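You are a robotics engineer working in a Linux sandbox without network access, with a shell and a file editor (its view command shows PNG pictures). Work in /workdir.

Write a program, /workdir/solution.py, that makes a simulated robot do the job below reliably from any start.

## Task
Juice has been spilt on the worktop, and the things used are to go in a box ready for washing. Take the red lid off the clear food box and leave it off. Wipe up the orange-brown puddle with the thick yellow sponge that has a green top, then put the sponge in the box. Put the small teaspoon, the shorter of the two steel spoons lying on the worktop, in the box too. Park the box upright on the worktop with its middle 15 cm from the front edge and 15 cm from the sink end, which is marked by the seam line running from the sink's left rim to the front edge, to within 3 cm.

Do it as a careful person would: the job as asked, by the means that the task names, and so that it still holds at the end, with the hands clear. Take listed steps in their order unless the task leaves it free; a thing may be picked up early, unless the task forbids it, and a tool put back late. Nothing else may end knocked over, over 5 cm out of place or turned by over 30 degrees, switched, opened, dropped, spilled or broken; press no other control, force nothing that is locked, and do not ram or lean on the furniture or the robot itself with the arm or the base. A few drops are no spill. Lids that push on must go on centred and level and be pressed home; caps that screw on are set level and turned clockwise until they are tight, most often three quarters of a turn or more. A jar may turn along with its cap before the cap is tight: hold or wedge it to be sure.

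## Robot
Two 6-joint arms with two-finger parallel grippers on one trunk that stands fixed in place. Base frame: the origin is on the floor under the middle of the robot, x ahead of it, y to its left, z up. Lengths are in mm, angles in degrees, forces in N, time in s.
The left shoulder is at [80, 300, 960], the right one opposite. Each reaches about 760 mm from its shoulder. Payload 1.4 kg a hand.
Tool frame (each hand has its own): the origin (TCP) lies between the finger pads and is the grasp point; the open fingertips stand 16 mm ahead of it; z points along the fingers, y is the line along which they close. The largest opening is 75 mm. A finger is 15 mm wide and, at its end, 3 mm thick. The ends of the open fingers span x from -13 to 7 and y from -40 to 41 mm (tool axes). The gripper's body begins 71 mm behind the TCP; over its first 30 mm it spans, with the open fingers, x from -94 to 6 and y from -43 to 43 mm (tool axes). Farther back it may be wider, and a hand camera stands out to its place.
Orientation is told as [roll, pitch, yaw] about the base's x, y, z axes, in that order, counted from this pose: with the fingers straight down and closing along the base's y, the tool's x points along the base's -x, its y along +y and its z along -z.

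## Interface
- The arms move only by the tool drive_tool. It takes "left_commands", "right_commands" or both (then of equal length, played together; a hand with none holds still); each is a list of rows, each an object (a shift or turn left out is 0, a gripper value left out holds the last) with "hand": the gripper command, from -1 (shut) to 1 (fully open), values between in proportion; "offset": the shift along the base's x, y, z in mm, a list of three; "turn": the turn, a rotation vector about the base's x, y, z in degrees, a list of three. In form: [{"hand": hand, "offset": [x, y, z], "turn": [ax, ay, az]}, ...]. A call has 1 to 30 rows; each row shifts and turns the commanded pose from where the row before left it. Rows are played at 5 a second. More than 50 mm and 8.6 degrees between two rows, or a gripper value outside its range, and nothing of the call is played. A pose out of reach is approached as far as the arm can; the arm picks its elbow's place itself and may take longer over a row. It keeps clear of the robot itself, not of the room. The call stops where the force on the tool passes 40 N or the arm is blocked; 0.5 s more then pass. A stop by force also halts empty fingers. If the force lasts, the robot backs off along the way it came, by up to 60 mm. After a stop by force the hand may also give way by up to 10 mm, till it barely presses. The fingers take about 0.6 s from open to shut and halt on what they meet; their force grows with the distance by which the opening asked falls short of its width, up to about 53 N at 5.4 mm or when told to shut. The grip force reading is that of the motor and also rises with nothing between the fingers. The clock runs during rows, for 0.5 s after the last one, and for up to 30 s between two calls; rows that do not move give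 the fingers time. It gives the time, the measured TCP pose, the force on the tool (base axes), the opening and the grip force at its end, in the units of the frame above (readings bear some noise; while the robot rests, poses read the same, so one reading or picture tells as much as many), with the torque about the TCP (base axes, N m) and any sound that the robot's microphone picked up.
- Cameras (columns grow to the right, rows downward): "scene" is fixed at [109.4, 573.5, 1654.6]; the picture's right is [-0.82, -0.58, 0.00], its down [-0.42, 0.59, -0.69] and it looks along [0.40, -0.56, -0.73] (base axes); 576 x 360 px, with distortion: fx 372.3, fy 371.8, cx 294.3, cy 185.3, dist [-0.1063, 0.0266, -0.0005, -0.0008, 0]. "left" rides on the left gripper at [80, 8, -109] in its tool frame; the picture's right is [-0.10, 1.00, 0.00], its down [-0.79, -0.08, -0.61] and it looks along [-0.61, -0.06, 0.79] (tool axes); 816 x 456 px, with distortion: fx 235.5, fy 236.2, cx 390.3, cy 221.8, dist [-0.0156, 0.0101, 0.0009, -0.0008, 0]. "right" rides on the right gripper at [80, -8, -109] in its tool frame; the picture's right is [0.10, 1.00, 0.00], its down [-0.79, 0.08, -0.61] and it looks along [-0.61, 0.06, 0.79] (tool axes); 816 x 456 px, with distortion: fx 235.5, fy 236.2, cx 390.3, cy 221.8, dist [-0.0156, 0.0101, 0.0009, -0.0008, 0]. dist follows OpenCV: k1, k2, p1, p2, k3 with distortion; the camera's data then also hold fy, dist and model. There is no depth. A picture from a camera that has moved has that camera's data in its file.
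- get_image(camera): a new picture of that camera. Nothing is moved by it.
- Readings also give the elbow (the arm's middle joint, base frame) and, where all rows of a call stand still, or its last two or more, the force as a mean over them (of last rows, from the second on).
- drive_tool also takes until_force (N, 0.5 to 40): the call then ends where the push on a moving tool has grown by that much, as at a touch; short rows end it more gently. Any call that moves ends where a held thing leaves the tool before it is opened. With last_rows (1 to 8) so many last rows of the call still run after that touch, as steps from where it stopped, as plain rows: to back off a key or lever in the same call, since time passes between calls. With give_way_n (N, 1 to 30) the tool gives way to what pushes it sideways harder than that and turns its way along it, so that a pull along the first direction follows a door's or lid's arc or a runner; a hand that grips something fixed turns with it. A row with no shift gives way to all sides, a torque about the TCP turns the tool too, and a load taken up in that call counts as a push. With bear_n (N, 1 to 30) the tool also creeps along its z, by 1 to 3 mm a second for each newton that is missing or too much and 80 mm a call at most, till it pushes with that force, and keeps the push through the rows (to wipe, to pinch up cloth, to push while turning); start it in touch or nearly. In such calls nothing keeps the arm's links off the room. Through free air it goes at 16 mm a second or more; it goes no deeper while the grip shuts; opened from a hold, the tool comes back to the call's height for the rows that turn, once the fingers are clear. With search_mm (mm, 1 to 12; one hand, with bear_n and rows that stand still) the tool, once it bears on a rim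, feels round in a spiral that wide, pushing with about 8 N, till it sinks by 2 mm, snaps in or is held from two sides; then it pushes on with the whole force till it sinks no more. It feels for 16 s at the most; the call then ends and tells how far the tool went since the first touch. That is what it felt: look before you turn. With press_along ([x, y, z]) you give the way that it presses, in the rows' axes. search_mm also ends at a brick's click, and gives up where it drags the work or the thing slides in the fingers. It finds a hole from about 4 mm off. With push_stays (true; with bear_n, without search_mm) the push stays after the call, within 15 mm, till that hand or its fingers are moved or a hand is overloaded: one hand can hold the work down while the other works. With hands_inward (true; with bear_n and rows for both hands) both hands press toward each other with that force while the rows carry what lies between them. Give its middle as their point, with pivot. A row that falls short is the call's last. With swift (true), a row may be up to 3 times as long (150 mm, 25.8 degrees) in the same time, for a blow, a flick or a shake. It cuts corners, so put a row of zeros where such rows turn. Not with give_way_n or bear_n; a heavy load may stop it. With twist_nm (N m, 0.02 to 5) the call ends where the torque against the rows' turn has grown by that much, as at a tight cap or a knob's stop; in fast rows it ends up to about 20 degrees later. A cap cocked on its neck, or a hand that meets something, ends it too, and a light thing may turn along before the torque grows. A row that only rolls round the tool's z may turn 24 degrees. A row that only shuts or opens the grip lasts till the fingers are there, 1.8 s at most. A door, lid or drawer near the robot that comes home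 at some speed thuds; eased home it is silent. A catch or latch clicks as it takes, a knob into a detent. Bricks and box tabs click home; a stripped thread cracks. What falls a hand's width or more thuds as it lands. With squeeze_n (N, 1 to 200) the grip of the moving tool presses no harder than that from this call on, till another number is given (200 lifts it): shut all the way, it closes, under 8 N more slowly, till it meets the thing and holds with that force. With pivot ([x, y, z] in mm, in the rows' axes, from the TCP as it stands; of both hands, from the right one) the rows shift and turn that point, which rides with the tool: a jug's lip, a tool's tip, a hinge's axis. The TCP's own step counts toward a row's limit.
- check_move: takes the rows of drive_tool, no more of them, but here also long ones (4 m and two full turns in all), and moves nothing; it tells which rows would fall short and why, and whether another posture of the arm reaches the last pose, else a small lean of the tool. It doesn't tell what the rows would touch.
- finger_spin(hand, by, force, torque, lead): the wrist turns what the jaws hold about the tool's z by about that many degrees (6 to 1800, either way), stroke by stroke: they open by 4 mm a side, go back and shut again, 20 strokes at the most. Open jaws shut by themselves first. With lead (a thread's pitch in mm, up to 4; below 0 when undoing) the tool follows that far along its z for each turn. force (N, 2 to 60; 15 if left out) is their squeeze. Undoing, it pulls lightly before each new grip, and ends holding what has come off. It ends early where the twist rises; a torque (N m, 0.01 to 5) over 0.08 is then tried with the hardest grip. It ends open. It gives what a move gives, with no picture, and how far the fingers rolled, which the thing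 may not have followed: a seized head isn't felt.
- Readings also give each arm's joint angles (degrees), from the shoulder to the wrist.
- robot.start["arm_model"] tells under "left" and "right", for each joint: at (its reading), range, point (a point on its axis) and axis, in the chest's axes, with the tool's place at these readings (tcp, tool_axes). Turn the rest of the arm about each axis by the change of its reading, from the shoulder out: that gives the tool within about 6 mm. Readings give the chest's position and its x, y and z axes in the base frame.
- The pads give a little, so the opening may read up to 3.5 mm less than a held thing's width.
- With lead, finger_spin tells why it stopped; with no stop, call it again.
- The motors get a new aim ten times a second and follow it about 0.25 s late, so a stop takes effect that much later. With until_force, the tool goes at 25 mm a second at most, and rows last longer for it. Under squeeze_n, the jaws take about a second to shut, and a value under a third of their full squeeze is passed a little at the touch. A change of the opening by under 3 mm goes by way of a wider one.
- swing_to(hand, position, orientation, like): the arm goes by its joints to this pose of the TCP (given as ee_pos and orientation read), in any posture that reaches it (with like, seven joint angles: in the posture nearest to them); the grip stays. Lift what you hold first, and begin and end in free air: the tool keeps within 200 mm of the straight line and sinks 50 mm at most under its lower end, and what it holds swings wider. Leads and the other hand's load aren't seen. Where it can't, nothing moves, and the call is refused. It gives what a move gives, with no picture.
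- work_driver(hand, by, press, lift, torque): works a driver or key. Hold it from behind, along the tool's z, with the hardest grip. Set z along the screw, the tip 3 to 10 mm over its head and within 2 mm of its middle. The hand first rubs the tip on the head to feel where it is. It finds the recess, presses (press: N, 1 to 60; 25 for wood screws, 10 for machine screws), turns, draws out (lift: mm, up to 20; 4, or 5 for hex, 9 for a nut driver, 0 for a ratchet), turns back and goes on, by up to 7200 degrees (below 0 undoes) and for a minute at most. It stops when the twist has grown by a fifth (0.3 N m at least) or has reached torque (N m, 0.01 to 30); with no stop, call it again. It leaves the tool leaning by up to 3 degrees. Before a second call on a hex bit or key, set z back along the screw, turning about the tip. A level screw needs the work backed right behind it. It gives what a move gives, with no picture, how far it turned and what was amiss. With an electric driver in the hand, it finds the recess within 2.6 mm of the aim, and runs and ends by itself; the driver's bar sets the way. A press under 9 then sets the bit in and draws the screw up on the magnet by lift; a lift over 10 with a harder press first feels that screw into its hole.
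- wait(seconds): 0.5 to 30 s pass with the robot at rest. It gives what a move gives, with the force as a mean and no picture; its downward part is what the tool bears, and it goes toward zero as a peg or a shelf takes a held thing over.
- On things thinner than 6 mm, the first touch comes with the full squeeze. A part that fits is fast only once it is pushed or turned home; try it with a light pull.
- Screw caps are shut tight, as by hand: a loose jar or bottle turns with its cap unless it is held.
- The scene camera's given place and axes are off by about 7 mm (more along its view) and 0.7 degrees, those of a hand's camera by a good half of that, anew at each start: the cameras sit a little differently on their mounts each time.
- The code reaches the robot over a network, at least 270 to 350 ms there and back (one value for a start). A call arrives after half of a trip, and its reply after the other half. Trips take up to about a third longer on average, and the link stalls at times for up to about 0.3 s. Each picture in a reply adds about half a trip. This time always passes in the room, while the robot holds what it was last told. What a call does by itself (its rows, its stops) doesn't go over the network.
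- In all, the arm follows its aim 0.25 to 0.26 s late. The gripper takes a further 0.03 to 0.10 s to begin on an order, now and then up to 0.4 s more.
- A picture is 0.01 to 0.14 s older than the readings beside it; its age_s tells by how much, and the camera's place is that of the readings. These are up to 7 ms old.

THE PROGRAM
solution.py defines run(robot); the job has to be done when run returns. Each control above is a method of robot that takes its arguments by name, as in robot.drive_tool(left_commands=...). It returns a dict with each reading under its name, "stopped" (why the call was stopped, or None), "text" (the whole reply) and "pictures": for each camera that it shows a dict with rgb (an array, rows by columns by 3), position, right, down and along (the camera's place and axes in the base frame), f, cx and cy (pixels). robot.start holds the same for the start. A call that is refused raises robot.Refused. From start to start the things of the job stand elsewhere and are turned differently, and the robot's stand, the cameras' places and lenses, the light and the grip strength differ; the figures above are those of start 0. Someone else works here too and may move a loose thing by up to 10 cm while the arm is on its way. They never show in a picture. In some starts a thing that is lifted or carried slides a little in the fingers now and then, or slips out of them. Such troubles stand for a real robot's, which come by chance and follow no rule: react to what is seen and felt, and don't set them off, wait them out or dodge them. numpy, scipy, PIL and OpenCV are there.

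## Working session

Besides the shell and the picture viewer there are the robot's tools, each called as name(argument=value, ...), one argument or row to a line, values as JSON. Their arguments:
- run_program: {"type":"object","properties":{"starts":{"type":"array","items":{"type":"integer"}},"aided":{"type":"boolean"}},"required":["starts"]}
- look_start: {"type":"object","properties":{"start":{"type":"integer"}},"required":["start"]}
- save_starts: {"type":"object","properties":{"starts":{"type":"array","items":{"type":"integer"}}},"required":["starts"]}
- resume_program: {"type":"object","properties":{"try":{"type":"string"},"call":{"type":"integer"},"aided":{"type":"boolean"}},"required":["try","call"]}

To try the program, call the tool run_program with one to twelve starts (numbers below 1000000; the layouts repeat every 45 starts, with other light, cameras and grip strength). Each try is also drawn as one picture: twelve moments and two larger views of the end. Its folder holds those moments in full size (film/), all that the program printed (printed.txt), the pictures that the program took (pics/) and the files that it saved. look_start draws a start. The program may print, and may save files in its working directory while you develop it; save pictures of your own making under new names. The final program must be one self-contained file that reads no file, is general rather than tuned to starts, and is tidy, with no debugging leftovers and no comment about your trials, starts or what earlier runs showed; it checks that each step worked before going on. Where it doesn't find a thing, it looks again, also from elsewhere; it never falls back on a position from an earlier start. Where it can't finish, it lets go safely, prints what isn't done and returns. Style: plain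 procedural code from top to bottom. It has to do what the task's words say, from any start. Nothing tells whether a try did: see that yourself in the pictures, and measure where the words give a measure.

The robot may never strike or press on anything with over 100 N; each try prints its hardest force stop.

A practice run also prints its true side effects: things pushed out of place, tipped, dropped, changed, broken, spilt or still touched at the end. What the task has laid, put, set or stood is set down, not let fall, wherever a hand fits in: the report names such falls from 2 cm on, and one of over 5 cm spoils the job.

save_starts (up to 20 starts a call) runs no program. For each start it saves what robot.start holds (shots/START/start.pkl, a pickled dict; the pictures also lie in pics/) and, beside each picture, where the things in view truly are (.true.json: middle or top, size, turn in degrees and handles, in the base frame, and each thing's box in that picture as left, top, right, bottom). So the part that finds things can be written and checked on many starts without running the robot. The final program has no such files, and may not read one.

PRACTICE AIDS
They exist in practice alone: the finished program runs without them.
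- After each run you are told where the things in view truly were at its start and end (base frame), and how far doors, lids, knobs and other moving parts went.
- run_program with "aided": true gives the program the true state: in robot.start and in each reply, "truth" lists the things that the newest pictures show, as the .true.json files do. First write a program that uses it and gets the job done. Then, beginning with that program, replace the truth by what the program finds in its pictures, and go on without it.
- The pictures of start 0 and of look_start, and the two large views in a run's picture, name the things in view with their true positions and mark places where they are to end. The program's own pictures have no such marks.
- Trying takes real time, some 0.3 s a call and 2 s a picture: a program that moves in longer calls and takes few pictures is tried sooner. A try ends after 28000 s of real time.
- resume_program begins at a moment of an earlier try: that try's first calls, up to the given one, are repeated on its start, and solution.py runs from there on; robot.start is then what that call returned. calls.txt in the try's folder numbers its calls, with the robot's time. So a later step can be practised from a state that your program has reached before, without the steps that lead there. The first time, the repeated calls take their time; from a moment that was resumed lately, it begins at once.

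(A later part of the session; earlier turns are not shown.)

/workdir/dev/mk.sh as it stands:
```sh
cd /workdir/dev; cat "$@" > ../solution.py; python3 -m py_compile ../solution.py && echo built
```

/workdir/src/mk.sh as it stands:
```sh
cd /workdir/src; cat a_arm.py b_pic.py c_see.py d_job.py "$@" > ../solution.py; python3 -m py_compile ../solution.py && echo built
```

```bash
cd /workdir/src; cat d_job.py
```

```text
# ---------------------------------------------------------------- handling things

def close_in(side, place, track, hold, offsets, width):
    """Bring the open hand to a hold by stages, looking at each; gives the thing's place, or None if it has gone."""
    for number, offset in enumerate(offsets):
        p, axes = holding(place, hold, offset)
        if not (move(side, p, axes, 20, 2, width) if number else travel(side, p, axes, width)):
            return None
        seen = track(look(side), place)
        if seen is None or apart(seen[0], place[0]) > (18 if number else 45):
            return None
        place = seen
    return place


def take_hold(side, place, hold, squeeze=200, width=0):
    if move(side, *holding(place, hold), 10, 2):
        STATE["held"][side] = pose(side)[0][2]
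        grip(side, width, squeeze)
    return side in STATE["held"]


def release(side, width):
    grip(side, width)
    STATE["held"].pop(side, None)


def back_off(side, shift):
    p, axes = pose(side)
    move(side, p + shift, axes, 18)


def way_between(start, goal):
    """Places on the way from one upright place to another, all at the first one's height."""
    shift, swing = (goal[0] - start[0]) * [1, 1, 0], yaw_of(goal[1]) - yaw_of(start[1])
    return [(start[0] + share * shift, turn(UP, share * swing) @ start[1]) for share in (0.25, 0.5, 0.75, 1)]


def lens_clear(p, axes):
    """Whether the camera under a hand at this pose keeps off the box and the lid."""
    lens = p + axes @ LENS
    for (centre, own), top in ((STATE["box"], TOP + 60), (STATE["lid"], TOP + 25)):
        gap = np.maximum(np.abs((lens - centre) @ own)[:2] - [84, 47], 0)
        if np.hypot(*gap) < 30 and lens[2] - 30 < top:
            return False
    return True


def fingertip(side, p, most):
    """The hold that sets the shut fingers' tip on a point, from a hand tilted as little as the reach allows."""
    for tilt in range(45, most + 1, 5):
        axes = hand_axes(bearing(side, p), tilt, 90 if side == "right" else -90)
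        if reachable(side, p - 15 * axes[:, 2], axes):
            break
    return p - 15 * axes[:, 2], axes


def drag(side, place, track, spot, most, shift, swing):
    """Press a fingertip lightly on a spot of a thing, and shift and turn the thing with it."""
    p, axes = fingertip(side, place[0] + place[1] @ spot, most)
    hold = place[1].T @ (p - place[0]), place[1].T @ axes
    out = place[1].T @ heading(bearing(side, p))
    place = close_in(side, place, track, hold, (place[1].T @ UP * 70 - 40 * out, place[1].T @ UP * 22), 0)
    if place:
        tip, axes = place[0] + place[1] @ spot, holding(place, hold)[1]
        stroke = [(tip + shift * s, turn(UP, swing * s) @ axes) for s in np.linspace(0, 1, 5)]
        stroke = [(p - 15 * axes[:, 2], axes) for p, axes in stroke]
        if trace(side, stroke[:1], 10, -2 * UP):
            trace(side, stroke[1:], 10, -2 * UP)
        trace(side, [(pose(side)[0] + 30 * UP, pose(side)[1])])


# ---------------------------------------------------------------- the lid

LID_PINCH = {edge: (np.array([-28.0, edge * 51, 0]), hand_axes(-edge * 37, 84, -90 * edge)) for edge in (1, -1)}
LID_SQUEEZE = {"left": (np.array([0, 63, 0.0]), hand_axes(-40, 75, -90)), "right": (np.array([0, -62, 6.0]), hand_axes(90, 50))}
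LID_CARRY = (np.array([-40, -49, 2.0]), hand_axes(37, 80, 90))
LID_LAY = (np.array([-40, -49, 18.0]), hand_axes(37, 70, 90))
ROLL = 76


def roll_wrist(lid):
    """Bring the left hand over the lid with its camera underneath, halfway between the two sideways holds."""
    travel("left", lid[0] + lid[1] @ [-63, -20, 125], hand_axes(yaw_of(lid[1]) + 30, 55))


def pinch_lid(lid, hold, squeeze=200, sway=0.7):
    """Pinch a long edge of the lid with the left hand; gives the lid's place if that worked."""
    edge, give = np.sign(hold[0][1]), (60, 60, 20, sway, sway, 30)
    p, axes = holding(upright(lid), hold, (-35, edge * 70, 60))
    if pose("left")[1][2, 1] * axes[2, 1] < -0.5:
        roll_wrist(upright(lid))
    if not travel("left", p, turn(np.cross(UP, axes[:, 2]), 19) @ axes, 54):
        return None
    lid = track_lid(look("left"), lid, give)
    for away, rise in ((40, 8), (22, 0)):
        if lid is None or not move("left", *holding(upright(lid), hold, (-away / 2, edge * away, rise)), 30, 2):
            return None
        seen = track_lid(look("left"), lid, give)
        lid = seen if seen and apart(seen[0], lid[0]) < 22 else None
    if lid and take_hold("left", upright(lid), hold, squeeze) and 12 < opening("left") < 24:
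        return upright(lid)
    return None


def leave_lid(lid, edge):
    release("left", 50)
    back_off("left", lid[1] @ [-18, edge * 32, 4])


def rolled(lid, angle):
    """The lid's place when the box is tipped to its left over its bottom edge, which slides back half the way."""
    axes = lid[1] @ turn([1, 0, 0], -angle)
    return lid[0] + (lid[1] - axes) @ [0, 36, -59] * [0.5, 0.5, 1], axes


def peel_lid(lid):
    """With the box tipped over, hold it down with the right hand while the left one pulls the lid's upper edge off."""
    tipped, yaw = rolled(lid, ROLL), yaw_of(lid[1])
    away, axes = heading(yaw + 90), hand_axes(yaw + 95, 48, 90)
    hold = np.array([0, -40, -38]) - 15 * tipped[1].T @ axes[:, 2], tipped[1].T @ axes
    offsets = [tipped[1].T @ (rise * UP - back * away) for back, rise in ((50, 70), (5, 35), (0, 14))]
    tipped = close_in("right", tipped, track_tipped_lid, hold, offsets, 0)
    STATE["sounds"].clear()
    if tipped:
        pressing, (p, hand) = solve("right", holding(tipped, hold)[0], axes), pose("left")
        sag = np.linalg.norm(forward("right", loaded("right", pressing, -16 * UP))[0] - forward("right", pressing)[0])
        start, pulling = joints("left"), solve("left", p, turn(heading(yaw), -8) @ hand)
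        if push("right", pressing, -16 * min(1.0, 113 / sag) * UP):
            for force in (4, 7, 9, 11, 13, 15):
                if not push("left", pulling, force * away) or "pop" in STATE["sounds"]:
                    break
        push("left", start, 0 * UP)
        push("right", pressing, 3 * UP)
    back_off("right", 60 * UP - 60 * away)
    rest("right")


def pop_lid(lid):
    """Snap the lid loose and leave it lying on the upright box; gives its place if that worked."""
    lid = pinch_lid(lid, LID_PINCH[-1])
    if lid is None:
        return None
    STATE["sounds"].clear()
    if trace("left", [holding(rolled(lid, angle), LID_PINCH[-1]) for angle in (10, 20, 30, 40, 50, 60, 68, ROLL)]):
        peel_lid(lid)
    trace("left", [holding(rolled(lid, angle), LID_PINCH[-1]) for angle in (68, 60, 50, 40, 30, 20, 9)], 12)
    leave_lid(lid, -1)
    return lid if "pop" in STATE["sounds"] and "snap" not in STATE["sounds"] else None


def shift_lid(lid):
    """A pinch would catch the box's lip, so lift the loose lid between both hands and lay it askew on the rim."""
    roll_wrist(lid)
    poses = {}
    for side, sign, width, track in (("left", 1, 0, track_lid), ("right", -1, 36, track_lid_edge)):
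        lid = close_in(side, upright(lid), track, LID_SQUEEZE[side], ((0, sign * 50, 50), (0, sign * 25, 5)), width)
        if lid is None:
            return None
        move(side, *holding(upright(lid), LID_SQUEEZE[side], (0, sign * 6, 0)), 15, 2)
        poses[side] = holding(upright(lid), LID_SQUEEZE[side])
    along, across = upright(lid)[1].T[:2]
    inward = {"left": -across, "right": across}
    for force, shifts in ((5, [2 * UP]), (5, [15 * UP, 32 * UP, 32 * UP - 55 * along, 10 * UP - 55 * along]), (0, [10 * UP - 55 * along])):
        steer({side: aims(side, [(p + shift, axes) for shift in shifts], force * inward[side]) for side, (p, axes) in poses.items()}, 8)
    for side in BASE:
        back_off(side, 5 * UP - 30 * inward[side])
    back_off("right", 50 * UP - 40 * across)
    return lid[0] - 55 * along + 3 * UP, upright(lid)[1]


def lay_lid_aside(lid, room):
    """Carry the lid that lies askew to the free place; gives False if the box turns out to hang on it."""
    lid = pinch_lid(lid, LID_CARRY, 8, 6)
    if lid is None:
        return True
    p, axes = pose("left")
    move("left", p + 45 * UP, axes, 10)
    grip("left", 0)
    cam = look("left")
    if fit_box(cam, (lid[0] + 16 * UP, lid[1]), 8, 6)[0] > 0.05 + fit_box(cam, STATE["box"], 24, 12)[0]:
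        trace("left", [(p, axes)], 10)
        leave_lid(lid, -1)
        return False
    end, hand = holding(room, LID_LAY)
    way = [(p + [15, 150, 45], axes), (np.r_[end[:2], TOP + 105], turn(np.cross(UP, hand[:, 2]), -8) @ hand)]
    if trace("left", way, 30) and opening("left") > 8:
        for z in (TOP + 85, TOP + 60):
            move("left", np.r_[end[:2], z], hand, 12)
        grip("left", 0, 3)
        release("left", 26)
        trace("left", [(end, hand), holding(room, LID_LAY, (-30, -25, 0))], 8)
    return True


def slide_shut_box(lid, goal):
    lid = pinch_lid(lid, LID_PINCH[1])
    if lid:
        trace("left", [holding(place, LID_PINCH[1]) for place in way_between(lid, goal)])
        leave_lid(goal, 1)
        return np.r_[goal[0][:2], lid[0][2]], goal[1]
    return None


def take_lid_off(puddle):
    corner = STATE["corner"]
    room = find("room for the lid", "left", see_room_for_lid, corner + [105, 770, 0])
    bench = np.array([max(492, corner[0] + 107), puddle[1][:, 1].max() + 102, TOP + 59]), turn(UP, -32)
    spot, loose = bench[0] + [60, 0, 0], False
    for attempt in range(9):
        if "left" in STATE["held"]:
            release("left", 50)
        rest("right")
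        lid = find("lid", "left", see_lid, spot)
        spot = lid[0]
        if lid[0][2] < TOP + 36 and slant(lid[1]) < 30:
            STATE["lid"] = lid
            return
        if loose and apart(lid[0], STATE["box"][0]) > 32:
            loose = lay_lid_aside(lid, room)
            spot = pose("left")[0] + [60, 60, 0]
            continue
        if not loose and (apart(lid[0], bench[0]) > 30 or abs(yaw_of(lid[1]) + 31) > 8):
            lid, spot = slide_shut_box(upright(lid), bench), bench[0]
        if lid and not loose:
            lid = pop_lid(upright(lid))
            loose = lid is not None
        if lid:
            STATE["box"] = lid[0] - 29 * UP, upright(lid)[1]
            lid = shift_lid(upright(lid))
        if lid:
            rest("right")
            loose = lay_lid_aside(lid, room)
            spot = pose("left")[0] + [60, 60, 0]
    raise RuntimeError("the lid did not come off")


# ---------------------------------------------------------------- the box

def find_box(side, width=75):
    centre, axes = find("box", side, see_box, STATE["box"][0], width)
    STATE["box"] = centre, turn(UP, half_turn(yaw_of(axes)))
    return STATE["box"]


def slide_box(side, box, goal):
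    """Pinch the middle of a long wall and slide the box, barely lifted, to a new place."""
    for tilt in (28, 33, 38, 43):
        hold = np.array([0, 41 if side == "left" else -41, 28.0]), hand_axes(0, tilt)
        if all(reachable(side, *holding(place, hold, (0, 0, 30))) for place in (box, goal)):
            break
    box = close_in(side, box, track_box, hold, ((-35, 0, 80), (-8, 0, 38)), 40)
    if box and take_hold(side, box, hold, 15) and opening(side) > 2.5:
        way = way_between(box, goal)
        if trace(side, [holding(place, hold, (0, 0, 2)) for place in way]):
            trace(side, [holding(way[-1], hold, (0, 0, -1))], 8)
        STATE["box"] = pose(side)[0] - pose(side)[1] @ hold[1].T @ hold[0], way[-1][1]
    release(side, 30)
    back_off(side, 45 * UP)


def put_box(side, goal, within):
    for attempt in range(5):
        box = find_box(side)
        if apart(box[0], goal[0]) < within and abs(yaw_of(box[1]) - yaw_of(goal[1])) < 12:
            return box
        slide_box(side, box, goal)
    raise RuntimeError("the box could not be moved")


def loading_place(y):
    """A place for the box by the front edge, turned so that both hands can reach along it."""
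    centre = np.array([max(STATE["corner"][0] + 105, 440), y, TOP + 30])
    return centre, turn(UP, 0.7 * bearing("right", centre) + 0.3 * bearing("left", centre))


def park_box():
    rest("left")
    for attempt in range(5):
        box = find_box("right")
        goal = STATE["corner"] + [150, 150, 30]
        if apart(box[0], goal) < 40:
            cam = peer("right", goal - [30, 70, 0], 280)
            corner, seen = see_marks(cam), track_box(cam, box)
            if corner is not None and seen:
                goal = box[0] + corner + [150, 150, 0] - seen[0]
            if apart(box[0], goal) < (10 if attempt < 3 else 20):
                return
        slide_box("right", box, (goal, turn(UP, 10)))
    raise RuntimeError("the box did not come to its place")


# ---------------------------------------------------------------- the sponge

SPONGE_TILT = 42


def aligned(side, place):
    """The same place with its x axis pointing away from the arm."""
    azimuth = bearing(side, place[0])
    return place[0], turn(UP, azimuth + half_turn(yaw_of(place[1]) - azimuth))


def has_sponge():
    return "right" in STATE["held"] and STATE["reply"]["right_gripper_force"] > 2


def topple_sponge(sponge):
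    """Push a standing sponge over onto its yellow side."""
    way = -sponge[1][:, 2] * [1, 1, 0] / np.hypot(*sponge[1][:2, 2])
    height = np.max(SPONGE @ sponge[1][2]) * UP * 0.55
    stroke = [fingertip("right", sponge[0] + height + way * d, 70) for d in (-50, 30)]
    if travel("right", *stroke[0], 0):
        trace("right", stroke[1:], 8)


def sponge_hold(sponge):
    """A hold across the sponge's width that is within easy reach, if there is one."""
    inward = np.sign(bearing("right", sponge[0]) - yaw_of(sponge[1]))
    for back, skew in ((0, 0), (-8, 0), (0, 6), (-8, 6), (0, 12), (-8, 12)):
        hold = np.array([back, 0, 10.0]), hand_axes(inward * skew, SPONGE_TILT)
        if reachable("right", *holding(sponge, hold, (-12, 0, 30)), 24) and lens_clear(*holding(sponge, hold)):
            return hold
    return None


def take_sponge(spot):
    """Pick the sponge up; one that lies far off or crosswise is first drawn nearer, unless it sticks."""
    dragged_at = np.zeros(3)
    for attempt in range(8):
        release("right", 75)
        sponge = find("sponge", "right", see_sponge, spot)
        spot = sponge[0]
        if slant(sponge[1]) > 25:
            topple_sponge(sponge)
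            continue
        sponge = aligned("right", sponge)
        hold, off = sponge_hold(sponge), yaw_of(sponge[1]) - bearing("right", spot)
        if hold is None or (abs(off) > 45 and apart(spot, dragged_at) > 10):
            askew = np.sin(np.radians(off))
            shift = -heading(bearing("right", spot)) * np.clip(apart(spot, BASE["right"]) - 560, 25 + 40 * abs(askew), 160)
            drag("right", sponge, track_sponge, [-26 * abs(askew), -12 * askew, 13], 75, shift, -np.clip(off, -30, 30))
            dragged_at, spot = spot, spot + shift
            continue
        sponge = close_in("right", sponge, track_sponge, hold, ((-35, 0, 65), (-12, 0, 30)), 75)
        if sponge and take_hold("right", sponge, hold, width=28):
            back_off("right", 50 * UP)
            if has_sponge():
                return hold
    raise RuntimeError("the sponge could not be picked up")


def wipe(points):
    """Rub the sponge over the points in overlapping strokes."""
    yaw = yaw_of(STATE["box"][1]) / 2
    local = points @ turn(UP, yaw)
    (x0, y0, _), (x1, y1, _) = local.min(0), local.max(0)
    inset = min(10, (y1 - y0) / 2)
    lanes = np.linspace(y0 + inset, y1 - inset, 1 + int(np.ceil((y1 - y0 - 2 * inset) / 28)))
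    ends = [x1 + 18, x0 - 18]
    path = [turn(UP, yaw) @ [x, y, STATE["held"]["right"]] for k, y in enumerate(lanes) for x in ends[::(-1) ** k]]
    axes = hand_axes(yaw, SPONGE_TILT)
    if travel("right", path[0] + 40 * UP, axes, height=TOP + 110):
        for p in path:
            for attempt in range(2):
                if not has_sponge() or trace("right", [(np.r_[(pose("right")[0] + p)[:2] / 2, p[2]], axes), (p, axes)], 14, -3 * UP):
                    break
    trace("right", [(pose("right")[0] + 35 * UP, axes)])


def wipe_puddle(puddle):
    """Wipe until no juice is seen; gives the hold by which the sponge is still held."""
    hold, left_over = None, [puddle[1]]
    spot = puddle[0] + [160, -30, 0]
    for attempt in range(7):
        if not has_sponge():
            hold = take_sponge(spot)
        if attempt == 0:
            left_over = see_juice(peer("right", puddle[0] + [25, 0, 0], 190, width=None), puddle[0], 90, 8) or left_over
        wipe(np.vstack(left_over))
        spot = pose("right")[0]
        left_over = see_juice(peer("right", puddle[0] + [45, 0, 0], 190, width=None), puddle[0], 90, 8)
        if not left_over:
            return hold
    raise RuntimeError("some juice is left")


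def open_in_box(box, hold):
    """Lower the sponge and open the fingers by stages, easing them off the box's walls before each rise."""
    for rise in range(0, 43, 7):
        trace("right", [holding(box, hold, (0, 0, rise))], 8)
        if grip("right", grip("right", min(43 + 1.5 * rise, 66)) - 4) > 59:
            break
    STATE["held"].pop("right")
    back_off("right", 40 * UP)


def load_sponge(hold):
    spot = pose("right")[0]
    for attempt in range(5):
        if not has_sponge():
            hold = take_sponge(spot)
        inside = np.array([hold[0][0], 0, 22.0]), hold[1]
        box = close_in("right", find_box("right", None), track_box, inside, ((-35, 0, 75), (-15, 0, 48)), None)
        if box and has_sponge():
            open_in_box(box, inside)
        spot = pose("right")[0]
        if not has_sponge():
            box = find_box("right")
            if see_load(look("right"), box)[0] > 2000:
                return
    raise RuntimeError("the sponge did not go into the box")


# ---------------------------------------------------------------- the teaspoon

def has_spoon():
    return "left" in STATE["held"] and opening("left") > 0.6


def spoon_hold(spoon):
    """A hold across the handle; shutting fingers turn the spoon their way, so the hand stands askew to spare the arm's reach."""
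    off, holds = half_turn(yaw_of(spoon[1]) - bearing("left", spoon[0])), []
    for skew in range(-45, 46, 5):
        for tilt in (33, 38, 43):
            hold = np.array([-5, 0, 18.0]), hand_axes(bearing("left", spoon[0]) + off + skew - yaw_of(spoon[1]), tilt)
            above = holding(spoon, hold, (0, 0, 25))
            if abs(off + skew) <= 60 and reachable("left", *above, 20) and lens_clear(*holding(spoon, hold)):
                holds.append((100 - abs(skew) - 0.3 * tilt - 1.5 * max(56 - solve("left", *above)[2], 0), hold))
    return best_of(holds, 0)


def take_spoon(spot):
    """Pick the teaspoon up; gives how far beyond its middle it is held, and the hand's tilt when it lies level."""
    for attempt in range(8):
        release("left", 75)
        spoon = find("teaspoon", "left", see_spoon, spot)
        spot, hold = spoon[0], spoon_hold(spoon)
        if hold is None:
            out = heading(bearing("left", spot))
            shift = -out * np.clip(apart(spot, BASE["left"]) - 545, 55, 140)
            lengthwise, crosswise, _ = out @ spoon[1]
            touch = (out * (12 + 12 * abs(crosswise)) - 5 * np.cross(UP, out)) @ spoon[1] + [5 - 35 * lengthwise, 0, 2]
            drag("left", spoon, track_spoon, touch, 60, shift, 0)
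            spot = spot + shift
            continue
        back = hold[1][:, 2] * [1, 1, 0]
        spoon = close_in("left", spoon, track_spoon, hold, (70 * UP - 50 * back, 28 * UP - 10 * back), 50)
        if spoon is None or not move("left", *holding(spoon, hold, 8 * UP), 10, 2):
            continue
        trace("left", [holding(spoon, hold)], 6, -1.5 * UP)
        STATE["held"]["left"] = pose("left")[0][2]
        grip("left", 0, 20)
        p, axes = pose("left")
        trace("left", [(p + 40 * UP, axes)])
        if has_spoon():
            return hold[0][0] * np.sign(hold[1][0, 2]), slant(axes)
    raise RuntimeError("the teaspoon could not be picked up")


def dipped(grasp, angle, x, z):
    """The hold that has the teaspoon's near end at x and z in the box, and its far end raised."""
    return np.array([x, 0, z]) + turn([0, 1, 0], -angle) @ [62 + grasp[0], 0, 5], hand_axes(0, grasp[1] + angle)


def load_spoon():
    """Dip the teaspoon's near end into the box and draw it against the wall, so that the far end clears the rim."""
    spot = STATE["corner"] + [290, 490, 0]
    for attempt in range(5):
        if not has_spoon():
            grasp = take_spoon(spot)
        box = close_in("left", find_box("left", None), track_box, dipped(grasp, 18, -48, 17), ((0, 0, 55), (0, 0, 28)), None)
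        if box and has_spoon():
            stages = ((18, -48, 17), (18, -66, 15), (18, -88, 15), (6, -87, 16))
            trace("left", [holding(box, dipped(grasp, *stage)) for stage in stages], 6)
            release("left", 16)
            back_off("left", 60 * UP)
        if not has_spoon():
            box = find_box("left")
            if see_load(look("left"), box)[1] > 300:
                return
    raise RuntimeError("the teaspoon did not go into the box")


# ---------------------------------------------------------------- the job

def wake_up(robot):
    STATE.update(robot=robot, reply=robot.start)
    STATE["twist"]["scene"] = np.eye(3)
    for side in BASE:
        STATE["twist"][side], STATE["aim"][side] = np.eye(3), joints(side)
        cam, (p, axes) = camera(robot.start["pictures"][side]), read_pose(side)
        STATE["lens"][side], STATE["mount"][side] = (cam["t"] - p) @ axes, mount_error(cam, p, axes)
    for side in BASE:
        p, axes = pose(side)
        if p[2] < CLEAR - 30:
            move(side, np.r_[p[:2], CLEAR - 10], turn(np.cross(UP, heading(joints(side)[0])), -10) @ axes)


def let_go():
    """Lower what is held to the height that it was taken from, open the fingers and lift the hands clear."""
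    for side, z in list(STATE["held"].items()):
        p, axes = pose(side)
        trace(side, [(np.r_[p[:2], z], axes)], 10)
        release(side, min(75, opening(side) + 40))
    for side in BASE:
        rest(side)


def run(robot):
    to_do = ["take the lid off", "wipe up the puddle", "put the sponge in the box", "put the teaspoon in the box", "park the box"]
    try:
        wake_up(robot)
        STATE["corner"] = find("seam", "right", see_marks, np.array([400.0, -230.0]))
        puddle = find("puddle", "right", see_puddle, STATE["corner"] + [170, 170, 0])
        take_lid_off(puddle)
        to_do.pop(0)
        put_box("left", loading_place(puddle[1][:, 1].max() + 110), 20)
        rest("left")
        hold = wipe_puddle(puddle)
        to_do.pop(0)
        load_sponge(hold)
        to_do.pop(0)
        rest("right")
        load_spoon()
        to_do.pop(0)
        park_box()
        to_do.pop(0)
    except (RuntimeError, robot.Refused) as trouble:
        print("Stopped:", trouble)
        print("Not done:", "; ".join(to_do))
    let_go()
```

```bash
cd /workdir/src; cat z_dbg.py; cat sm.py; cat lg.sh; cat sh.py; cat ed.py; cat /tmp/exp.py; ls /workdir
```

```text
import pickle, os, copy, time
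np.set_printoptions(precision=1, suppress=True, linewidth=220)
_N = [0, 0]
def _fmt(v):
    if isinstance(v, dict): return 'cam' if 'K' in v else str(list(v))
    if callable(v): return v.__name__
    if isinstance(v, tuple) and len(v) == 2 and getattr(v[1], 'shape', 0) == (3, 3):
        return '(%s y%.0f s%.0f)' % (np.round(v[0]).astype(int).tolist(), yaw_of(v[1]), slant(v[1]))
    if isinstance(v, np.ndarray): return str(np.round(v, 0).astype(int).tolist()) if v.size <= 4 else 'arr%s' % (v.shape,)
    if isinstance(v, (tuple, list)): return '[' + ','.join(_fmt(x) for x in v[:4]) + ']'
    if isinstance(v, float): return '%.2f' % v
    return str(v)
def _log(text):
    with open('log.txt', 'a') as f: f.write('%3d %5.0f %s%s\n' % (_N[0], STATE['reply']['time'] if 'reply' in STATE else 0, '  ' * _N[1], text))
def _wrap(name, enter):
    f = globals()[name]
    def g(*a, **k):
        if enter:
            _log('> %s(%s)' % (name, ', '.join(_fmt(x) for x in a))); _N[1] += 1
            pickle.dump(({k: v for k, v in STATE.items() if k not in ('robot', 'reply')}, [x for x in a if not callable(x)]), open('st_%03d_%s.pkl' % (_N[0], name), 'wb'))
        try: r = f(*a, **k)
        finally: _N[1] -= enter
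        if name == 'fit_box' and k == {} and a[2] not in (8,) and not STATE.get('dbgfit'): return r
        if name == 'fit_box': STATE['dbgfit'] = a[2] == 8
        if not enter or r is not None: _log('%s -> %s' % (name, _fmt(r)))
        return r
    g.__name__ = name; globals()[name] = g
for _n in 'take_lid_off pinch_lid pop_lid slide_shut_box peel_lid shift_lid lay_lid_aside put_box slide_box park_box take_sponge topple_sponge drag wipe wipe_puddle load_sponge take_spoon load_spoon let_go'.split():
    if _n in globals(): _wrap(_n, 1)
for _n in 'see_marks see_puddle see_juice see_lid track_lid track_tipped_lid see_sponge track_sponge see_box track_box fit_box see_spoon track_spoon see_room_for_lid see_load spoon_hold'.split():
    if _n in globals(): _wrap(_n, 0)
_best_of, _play, _look, _grip, _camera = best_of, play, look, grip, camera
def best_of(fits, least):
    fits = list(fits)
    if fits and least not in (0.9, 0.85, 0): _log('      score %.2f' % max(f[0] for f in fits))
    return _best_of(fits, least)
def play(rows, **options):
    aim = {s: STATE['aim'][s].copy() for s in rows}; ok = _play(rows, **options)
    with open('joints.txt', 'a') as f:
        for s in rows: f.write('%d %s rows %d aim %s q %s read %s p %s F %s\n' % (_N[0], s, len(rows[s]), aim[s], joints(s), np.array(STATE['reply'][s + '_joint angles']), _fmt(pose(s)[0]), _fmt(np.array(STATE['reply'][s + '_force']))))
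    for l in STATE['reply']['text'].split('\n'):
        if l.startswith(('heard', 'stopped')): _log('!! %s %s' % (list(rows), l[:170]))
    return ok
def grip(side, width, squeeze=200):
    r = _grip(side, width, squeeze); _log('grip %s %s -> %.1f f%.1f at %s' % (side, width, r, STATE['reply'][side + '_gripper_force'], _fmt(pose(side)[0]))); return r
def look(name):
    n0 = _N[0]; cam = _look(name); cam['n'] = _N[0] - n0
    if cam['n'] > 1: _log('swinging %d' % cam['n'])
    T = {t['name']: t for t in _LAST[0].get('truth', [])}
    pickle.dump(dict(pic=_PICS[0], R=cam['R'], t=cam['t'], name=name, truth=T, corner=STATE.get('corner'), box=STATE.get('box')), open('cam_%03d.pkl' % _N[0], 'wb'))
    _log('look %s %s  %s' % (name, _fmt(pose(name)[0]) if name != 'scene' else '', ' '.join('%s%s y%s t%s' % (n[:5], [int(x) for x in T[n]['centre']], T[n].get('yaw', ''), T[n].get('tilt', '')) for n in ('lid', 'food box', 'sponge', 'teaspoon') if n in T)))
    return cam
_LAST = [None]; _PICS = [0]
class _Counted:
    def __init__(self, robot): self.r = robot; self.start = robot.start; self.Refused = robot.Refused
    def __getattr__(self, name):
        def call(**k):
            _N[0] += 1; _PICS[0] += name == 'get_image'; _LAST[0] = getattr(self.r, name)(**k); return _LAST[0]
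        return call
_run = run
def run(robot):
    _run(_Counted(robot))
def restore(robot, path):
    state, args = pickle.load(open(path, 'rb')); STATE.update(state); STATE.update(robot=_Counted(robot), reply=robot.start); _N[0] = int(os.path.basename(path).split('_')[1]); return args
import sys,re,glob,json,numpy as np,collections
# sm.py run : compact anomalies per start
for d in sorted(glob.glob(f'/workdir/runs/{int(sys.argv[1]):03d}_start*'),key=lambda d:int(d.split('start')[-1])):
    L=[re.sub(r' +',' ',l.strip()) for l in open(d+'/log.txt')]; ev=[]; cnt=collections.Counter(); sc=''
    for l in L:
        n=l.split()[0]; m=re.search(r'> (\w+)\(',l)
        if m and '->' not in l: cnt[m.group(1)]+=1
        if ' score ' in l: sc=l.split()[-1][1:]; continue
        m=re.search(r'(see|track)_(\w+) -> None',l)
        if m and m.group(2)!='marks': ev.append(f'{n}:{m.group(1)[0]}-{m.group(2)}{sc}')
        if 'swinging' in l: ev.append(n+':sw'+l.split()[-1])
        if '!!' in l and 'heard: pop' not in l: ev.append(n+':'+re.sub(r'stopped in row \d+ ','',l.split('] ')[1]).replace('(right hand): ','R ').replace('(left hand): ','L ').replace('the held thing left the tool','LEFT;').split(';')[0][:40])
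        sc=''
    norm=dict(pinch_lid=3,slide_box=2); extra=[f'{k}x{v}' for k,v in cnt.items() if v>norm.get(k,1) or k in('drag','topple_sponge')]
    print(d.split('start')[-1],L[-1].split()[1]+'s',' '.join(extra),'|',' '.join(ev)[:int(sys.argv[2]) if len(sys.argv)>2 else 330])
# lg.sh run start from to keep
python3 - "$@" <<'P'
import sys,re,glob
a=sys.argv[1:]+['']*5
lo,hi=int(a[2] or 0),int(a[3] or 9999); last={}; s=''
for l in open(glob.glob(f'/workdir/runs/{int(a[0]):03d}_start{a[1]}/log.txt')[0]):
    n=int(l.split()[0]); l=re.sub(r' +',' ',l.strip()).replace(', ',',')
    if ' score ' in l: s=' s'+l.split()[-1][1:]; continue
    if ' look ' in l:
        def f(m):
            t=re.sub(r' y t$| t0$','',m.group(0).replace('.0','')); k=t[:3]
            if last.get(k)==t: return ''
            last[k]=t; return t
        l=re.sub(r'(lid|food |spong|teasp)\[.*?\] y\S* t\S*',f,l); l=re.sub(' +',' ',l)
        pend=l.strip()
        if lo<=n<=hi: print(('\n' if 1 else '')+pend,end='')
        continue
    if lo<=n<=hi:
        if re.match(r'\d+ \d+ (see|track)_',l): print(' |',re.sub(r'^\d+ \d+ (see_|track_)','',l).replace(' -> ','=').replace(' s0)',')')+s,end='')
        else: print('\n'+l[:110],end='')
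    s=''
print()
P
import sys,glob,cv2,numpy as np
# sh.py run start calls cols scale
d=sorted(glob.glob(f'/workdir/runs/{int(sys.argv[1]):03d}_start{sys.argv[2]}'))[-1]
cams=sorted(glob.glob(f'{d}/cam_*.pkl')); pics=[p for p in sorted(glob.glob(f'{d}/pics/*.png')) if '/000_' not in p]
import pickle
M=[pickle.load(open(c,'rb')) for c in cams]
pics=[pics[m['pic']-1+len(pics)-M[-1]['pic']] for m in M] if 'pic' in M[0] else pics[len(pics)-len(cams):]
ns=[int(c[-7:-4]) for c in cams]; want=[]
for w in sys.argv[3].split(','):
    a,b=map(int,(w.split('-')*2)[:2]); want+=[n for n in ns if a<=n<=b]
cols=int(sys.argv[4]); sc=float(sys.argv[5]); ims=[]
for n in want:
    f=pics[ns.index(n)]; im=cv2.imread(f)
    if 'scene' not in f: im=im[::-1,::-1]
    else: im=cv2.copyMakeBorder(cv2.resize(im,(730,456)),0,0,43,43,cv2.BORDER_CONSTANT)
    if len(sys.argv)>6: x0,y0,x1,y1=map(int,sys.argv[6:10]); im=im[y0:y1,x0:x1]
    im=cv2.resize(im,None,fx=sc,fy=sc,interpolation=cv2.INTER_CUBIC if sc>1 else cv2.INTER_AREA).copy(); cv2.putText(im,'%d %s'%(n,f.split('_')[-1][:-4]),(3,14),0,.5,(255,0,0),1); ims.append(im)
while len(ims)%cols: ims.append(ims[0]*0)
cv2.imwrite('/workdir/v/a.png',np.vstack([np.hstack(ims[i:i+cols]) for i in range(0,len(ims),cols)])); print(len(want))
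import re
def sub(f,a,b):
    s=open(f).read(); assert s.count(a)==1,(f,a,s.count(a)); open(f,'w').write(s.replace(a,b))
def fn(f,name,text):
    """replace a top-level function"""
    s=open(f).read(); m=re.search(r'^def %s\(.*?(?=^\n\n\S|\Z)'%name,s,re.M|re.S); assert m,name
    t=text.strip('\n')+'\n' if text.strip() else ''
    open(f,'w').write(s[:m.start()]+t+s[m.end()+(0 if t else 2):])

def run(robot):
    a = restore(robot, '/workdir/runs/062_start3/st_146_take_sponge.pkl'); _N[0] = 188
    STATE['lens'] = {s: LENS + [0, 8 if s == 'left' else -8, 0] for s in BASE}
    for s in BASE: STATE['aim'][s] = joints(s)
    look('right')
    grip("right", 0)
    p, axes = pose('right')
    for d in (15, 30, 45, 60, 80):
        trace('right', [(p + [0, d, 3], axes)], 8); look('right'); print(d, pose('right')[0], STATE['reply']['right_force'], opening('right'), STATE['reply']['right_gripper_force'])
__pycache__
dev
pics
runs
shots
solution.py
src
start0
v
```

```bash
cd /workdir/src; sh mk.sh z_dbg.py
```

```text
built
```

run_program(
  starts=[18,21],
  aided=true,
)

```text
start 18: the program ran to its end; ended at 443 s after 280 calls; force stops 0; side effects: none; picture: runs/064_start18/film.png
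truly, at the start (base frame, mm): food box middle [570.0, 0.0, 930.0], turned 0.0 degrees; sponge middle [704.0, -137.0, 916.0]; teaspoon middle [559.0, 208.0, 907.0], turned -68.0 degrees; worktop top [710.0, 470.0, 900.0], turned -90.0 degrees; scouring pad middle [480.0, 350.0, 905.0]; top kitchen drawer middle [572.0, 35.0, 777.0], slid to 0.0 (shut 0.0, open 475.0); lid middle [570.0, 0.0, 959.0], turned 0.0 degrees; second kitchen drawer middle [572.0, 35.0, 634.0], slid to 0.0 (shut 0.0, open 475.0); mug middle [460.0, 634.0, 954.0], turned -90.0 degrees
truly, at the end (base frame, mm): food box middle [486.0, -171.0, 930.0], turned 10.0 degrees; sponge middle [485.0, -173.0, 920.0]; teaspoon middle [488.0, -175.0, 942.0], turned 8.0 degrees; worktop top [710.0, 470.0, 900.0], turned -90.0 degrees; lid middle [448.0, 489.0, 913.0], turned 0.0 degrees; scouring pad middle [480.0, 350.0, 905.0]; mug middle [460.0, 634.0, 954.0], turned -90.0 degrees; side plate middle [710.0, 550.0, 910.0], turned -60.0 degrees; plain spoon middle [706.0, 392.0, 905.0], turned -2.0 degrees
truly, parts that move: top kitchen drawer slides from 0 (shut) to 475 (open) mm: 0 at the start, 0 to 0 on the way, 0 at the end; second kitchen drawer slides from 0 (shut) to 475 (open) mm: 0 at the start, 0 to 0 on the way, 0 at the end; spray bottle trigger turns from 0 (shut) to 20 (open) degrees: -0 at the start, -0 to -0 on the way, -0 at the end

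start 21: the program ran to its end; ended at 430 s after 278 calls; force stops 0; side effects: none; picture: runs/064_start21/film.png
truly, at the start (base frame, mm): food box middle [570.0, 0.0, 930.0], turned 0.0 degrees; sponge middle [613.0, -165.0, 916.0]; teaspoon middle [645.0, 173.0, 907.0], turned 126.0 degrees; worktop top [710.0, 470.0, 900.0], turned -90.0 degrees; scouring pad middle [480.0, 350.0, 905.0]; top kitchen drawer middle [572.0, 35.0, 777.0], slid to 0.0 (shut 0.0, open 475.0); lid middle [570.0, 0.0, 959.0], turned 0.0 degrees; second kitchen drawer middle [572.0, 35.0, 634.0], slid to 0.0 (shut 0.0, open 475.0); mug middle [460.0, 634.0, 954.0], turned -90.0 degrees
truly, at the end (base frame, mm): food box middle [489.0, -169.0, 930.0], turned 10.0 degrees; sponge middle [489.0, -168.0, 920.0]; teaspoon middle [490.0, -171.0, 942.0], turned -176.0 degrees; lid middle [443.0, 480.0, 913.0], turned -2.0 degrees; scouring pad middle [480.0, 350.0, 905.0]; mug middle [460.0, 634.0, 954.0], turned -90.0 degrees; side plate middle [710.0, 550.0, 910.0], turned -60.0 degrees; plain spoon middle [706.0, 392.0, 905.0], turned -2.0 degrees
truly, parts that move: top kitchen drawer slides from 0 (shut) to 475 (open) mm: 0 at the start, 0 to 0 on the way, 0 at the end; second kitchen drawer slides from 0 (shut) to 475 (open) mm: 0 at the start, 0 to 0 on the way, 0 at the end; third kitchen drawer slides from 0 (shut) to 475 (open) mm: 0 at the start, 0 to 0 on the way, 0 at the end
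```

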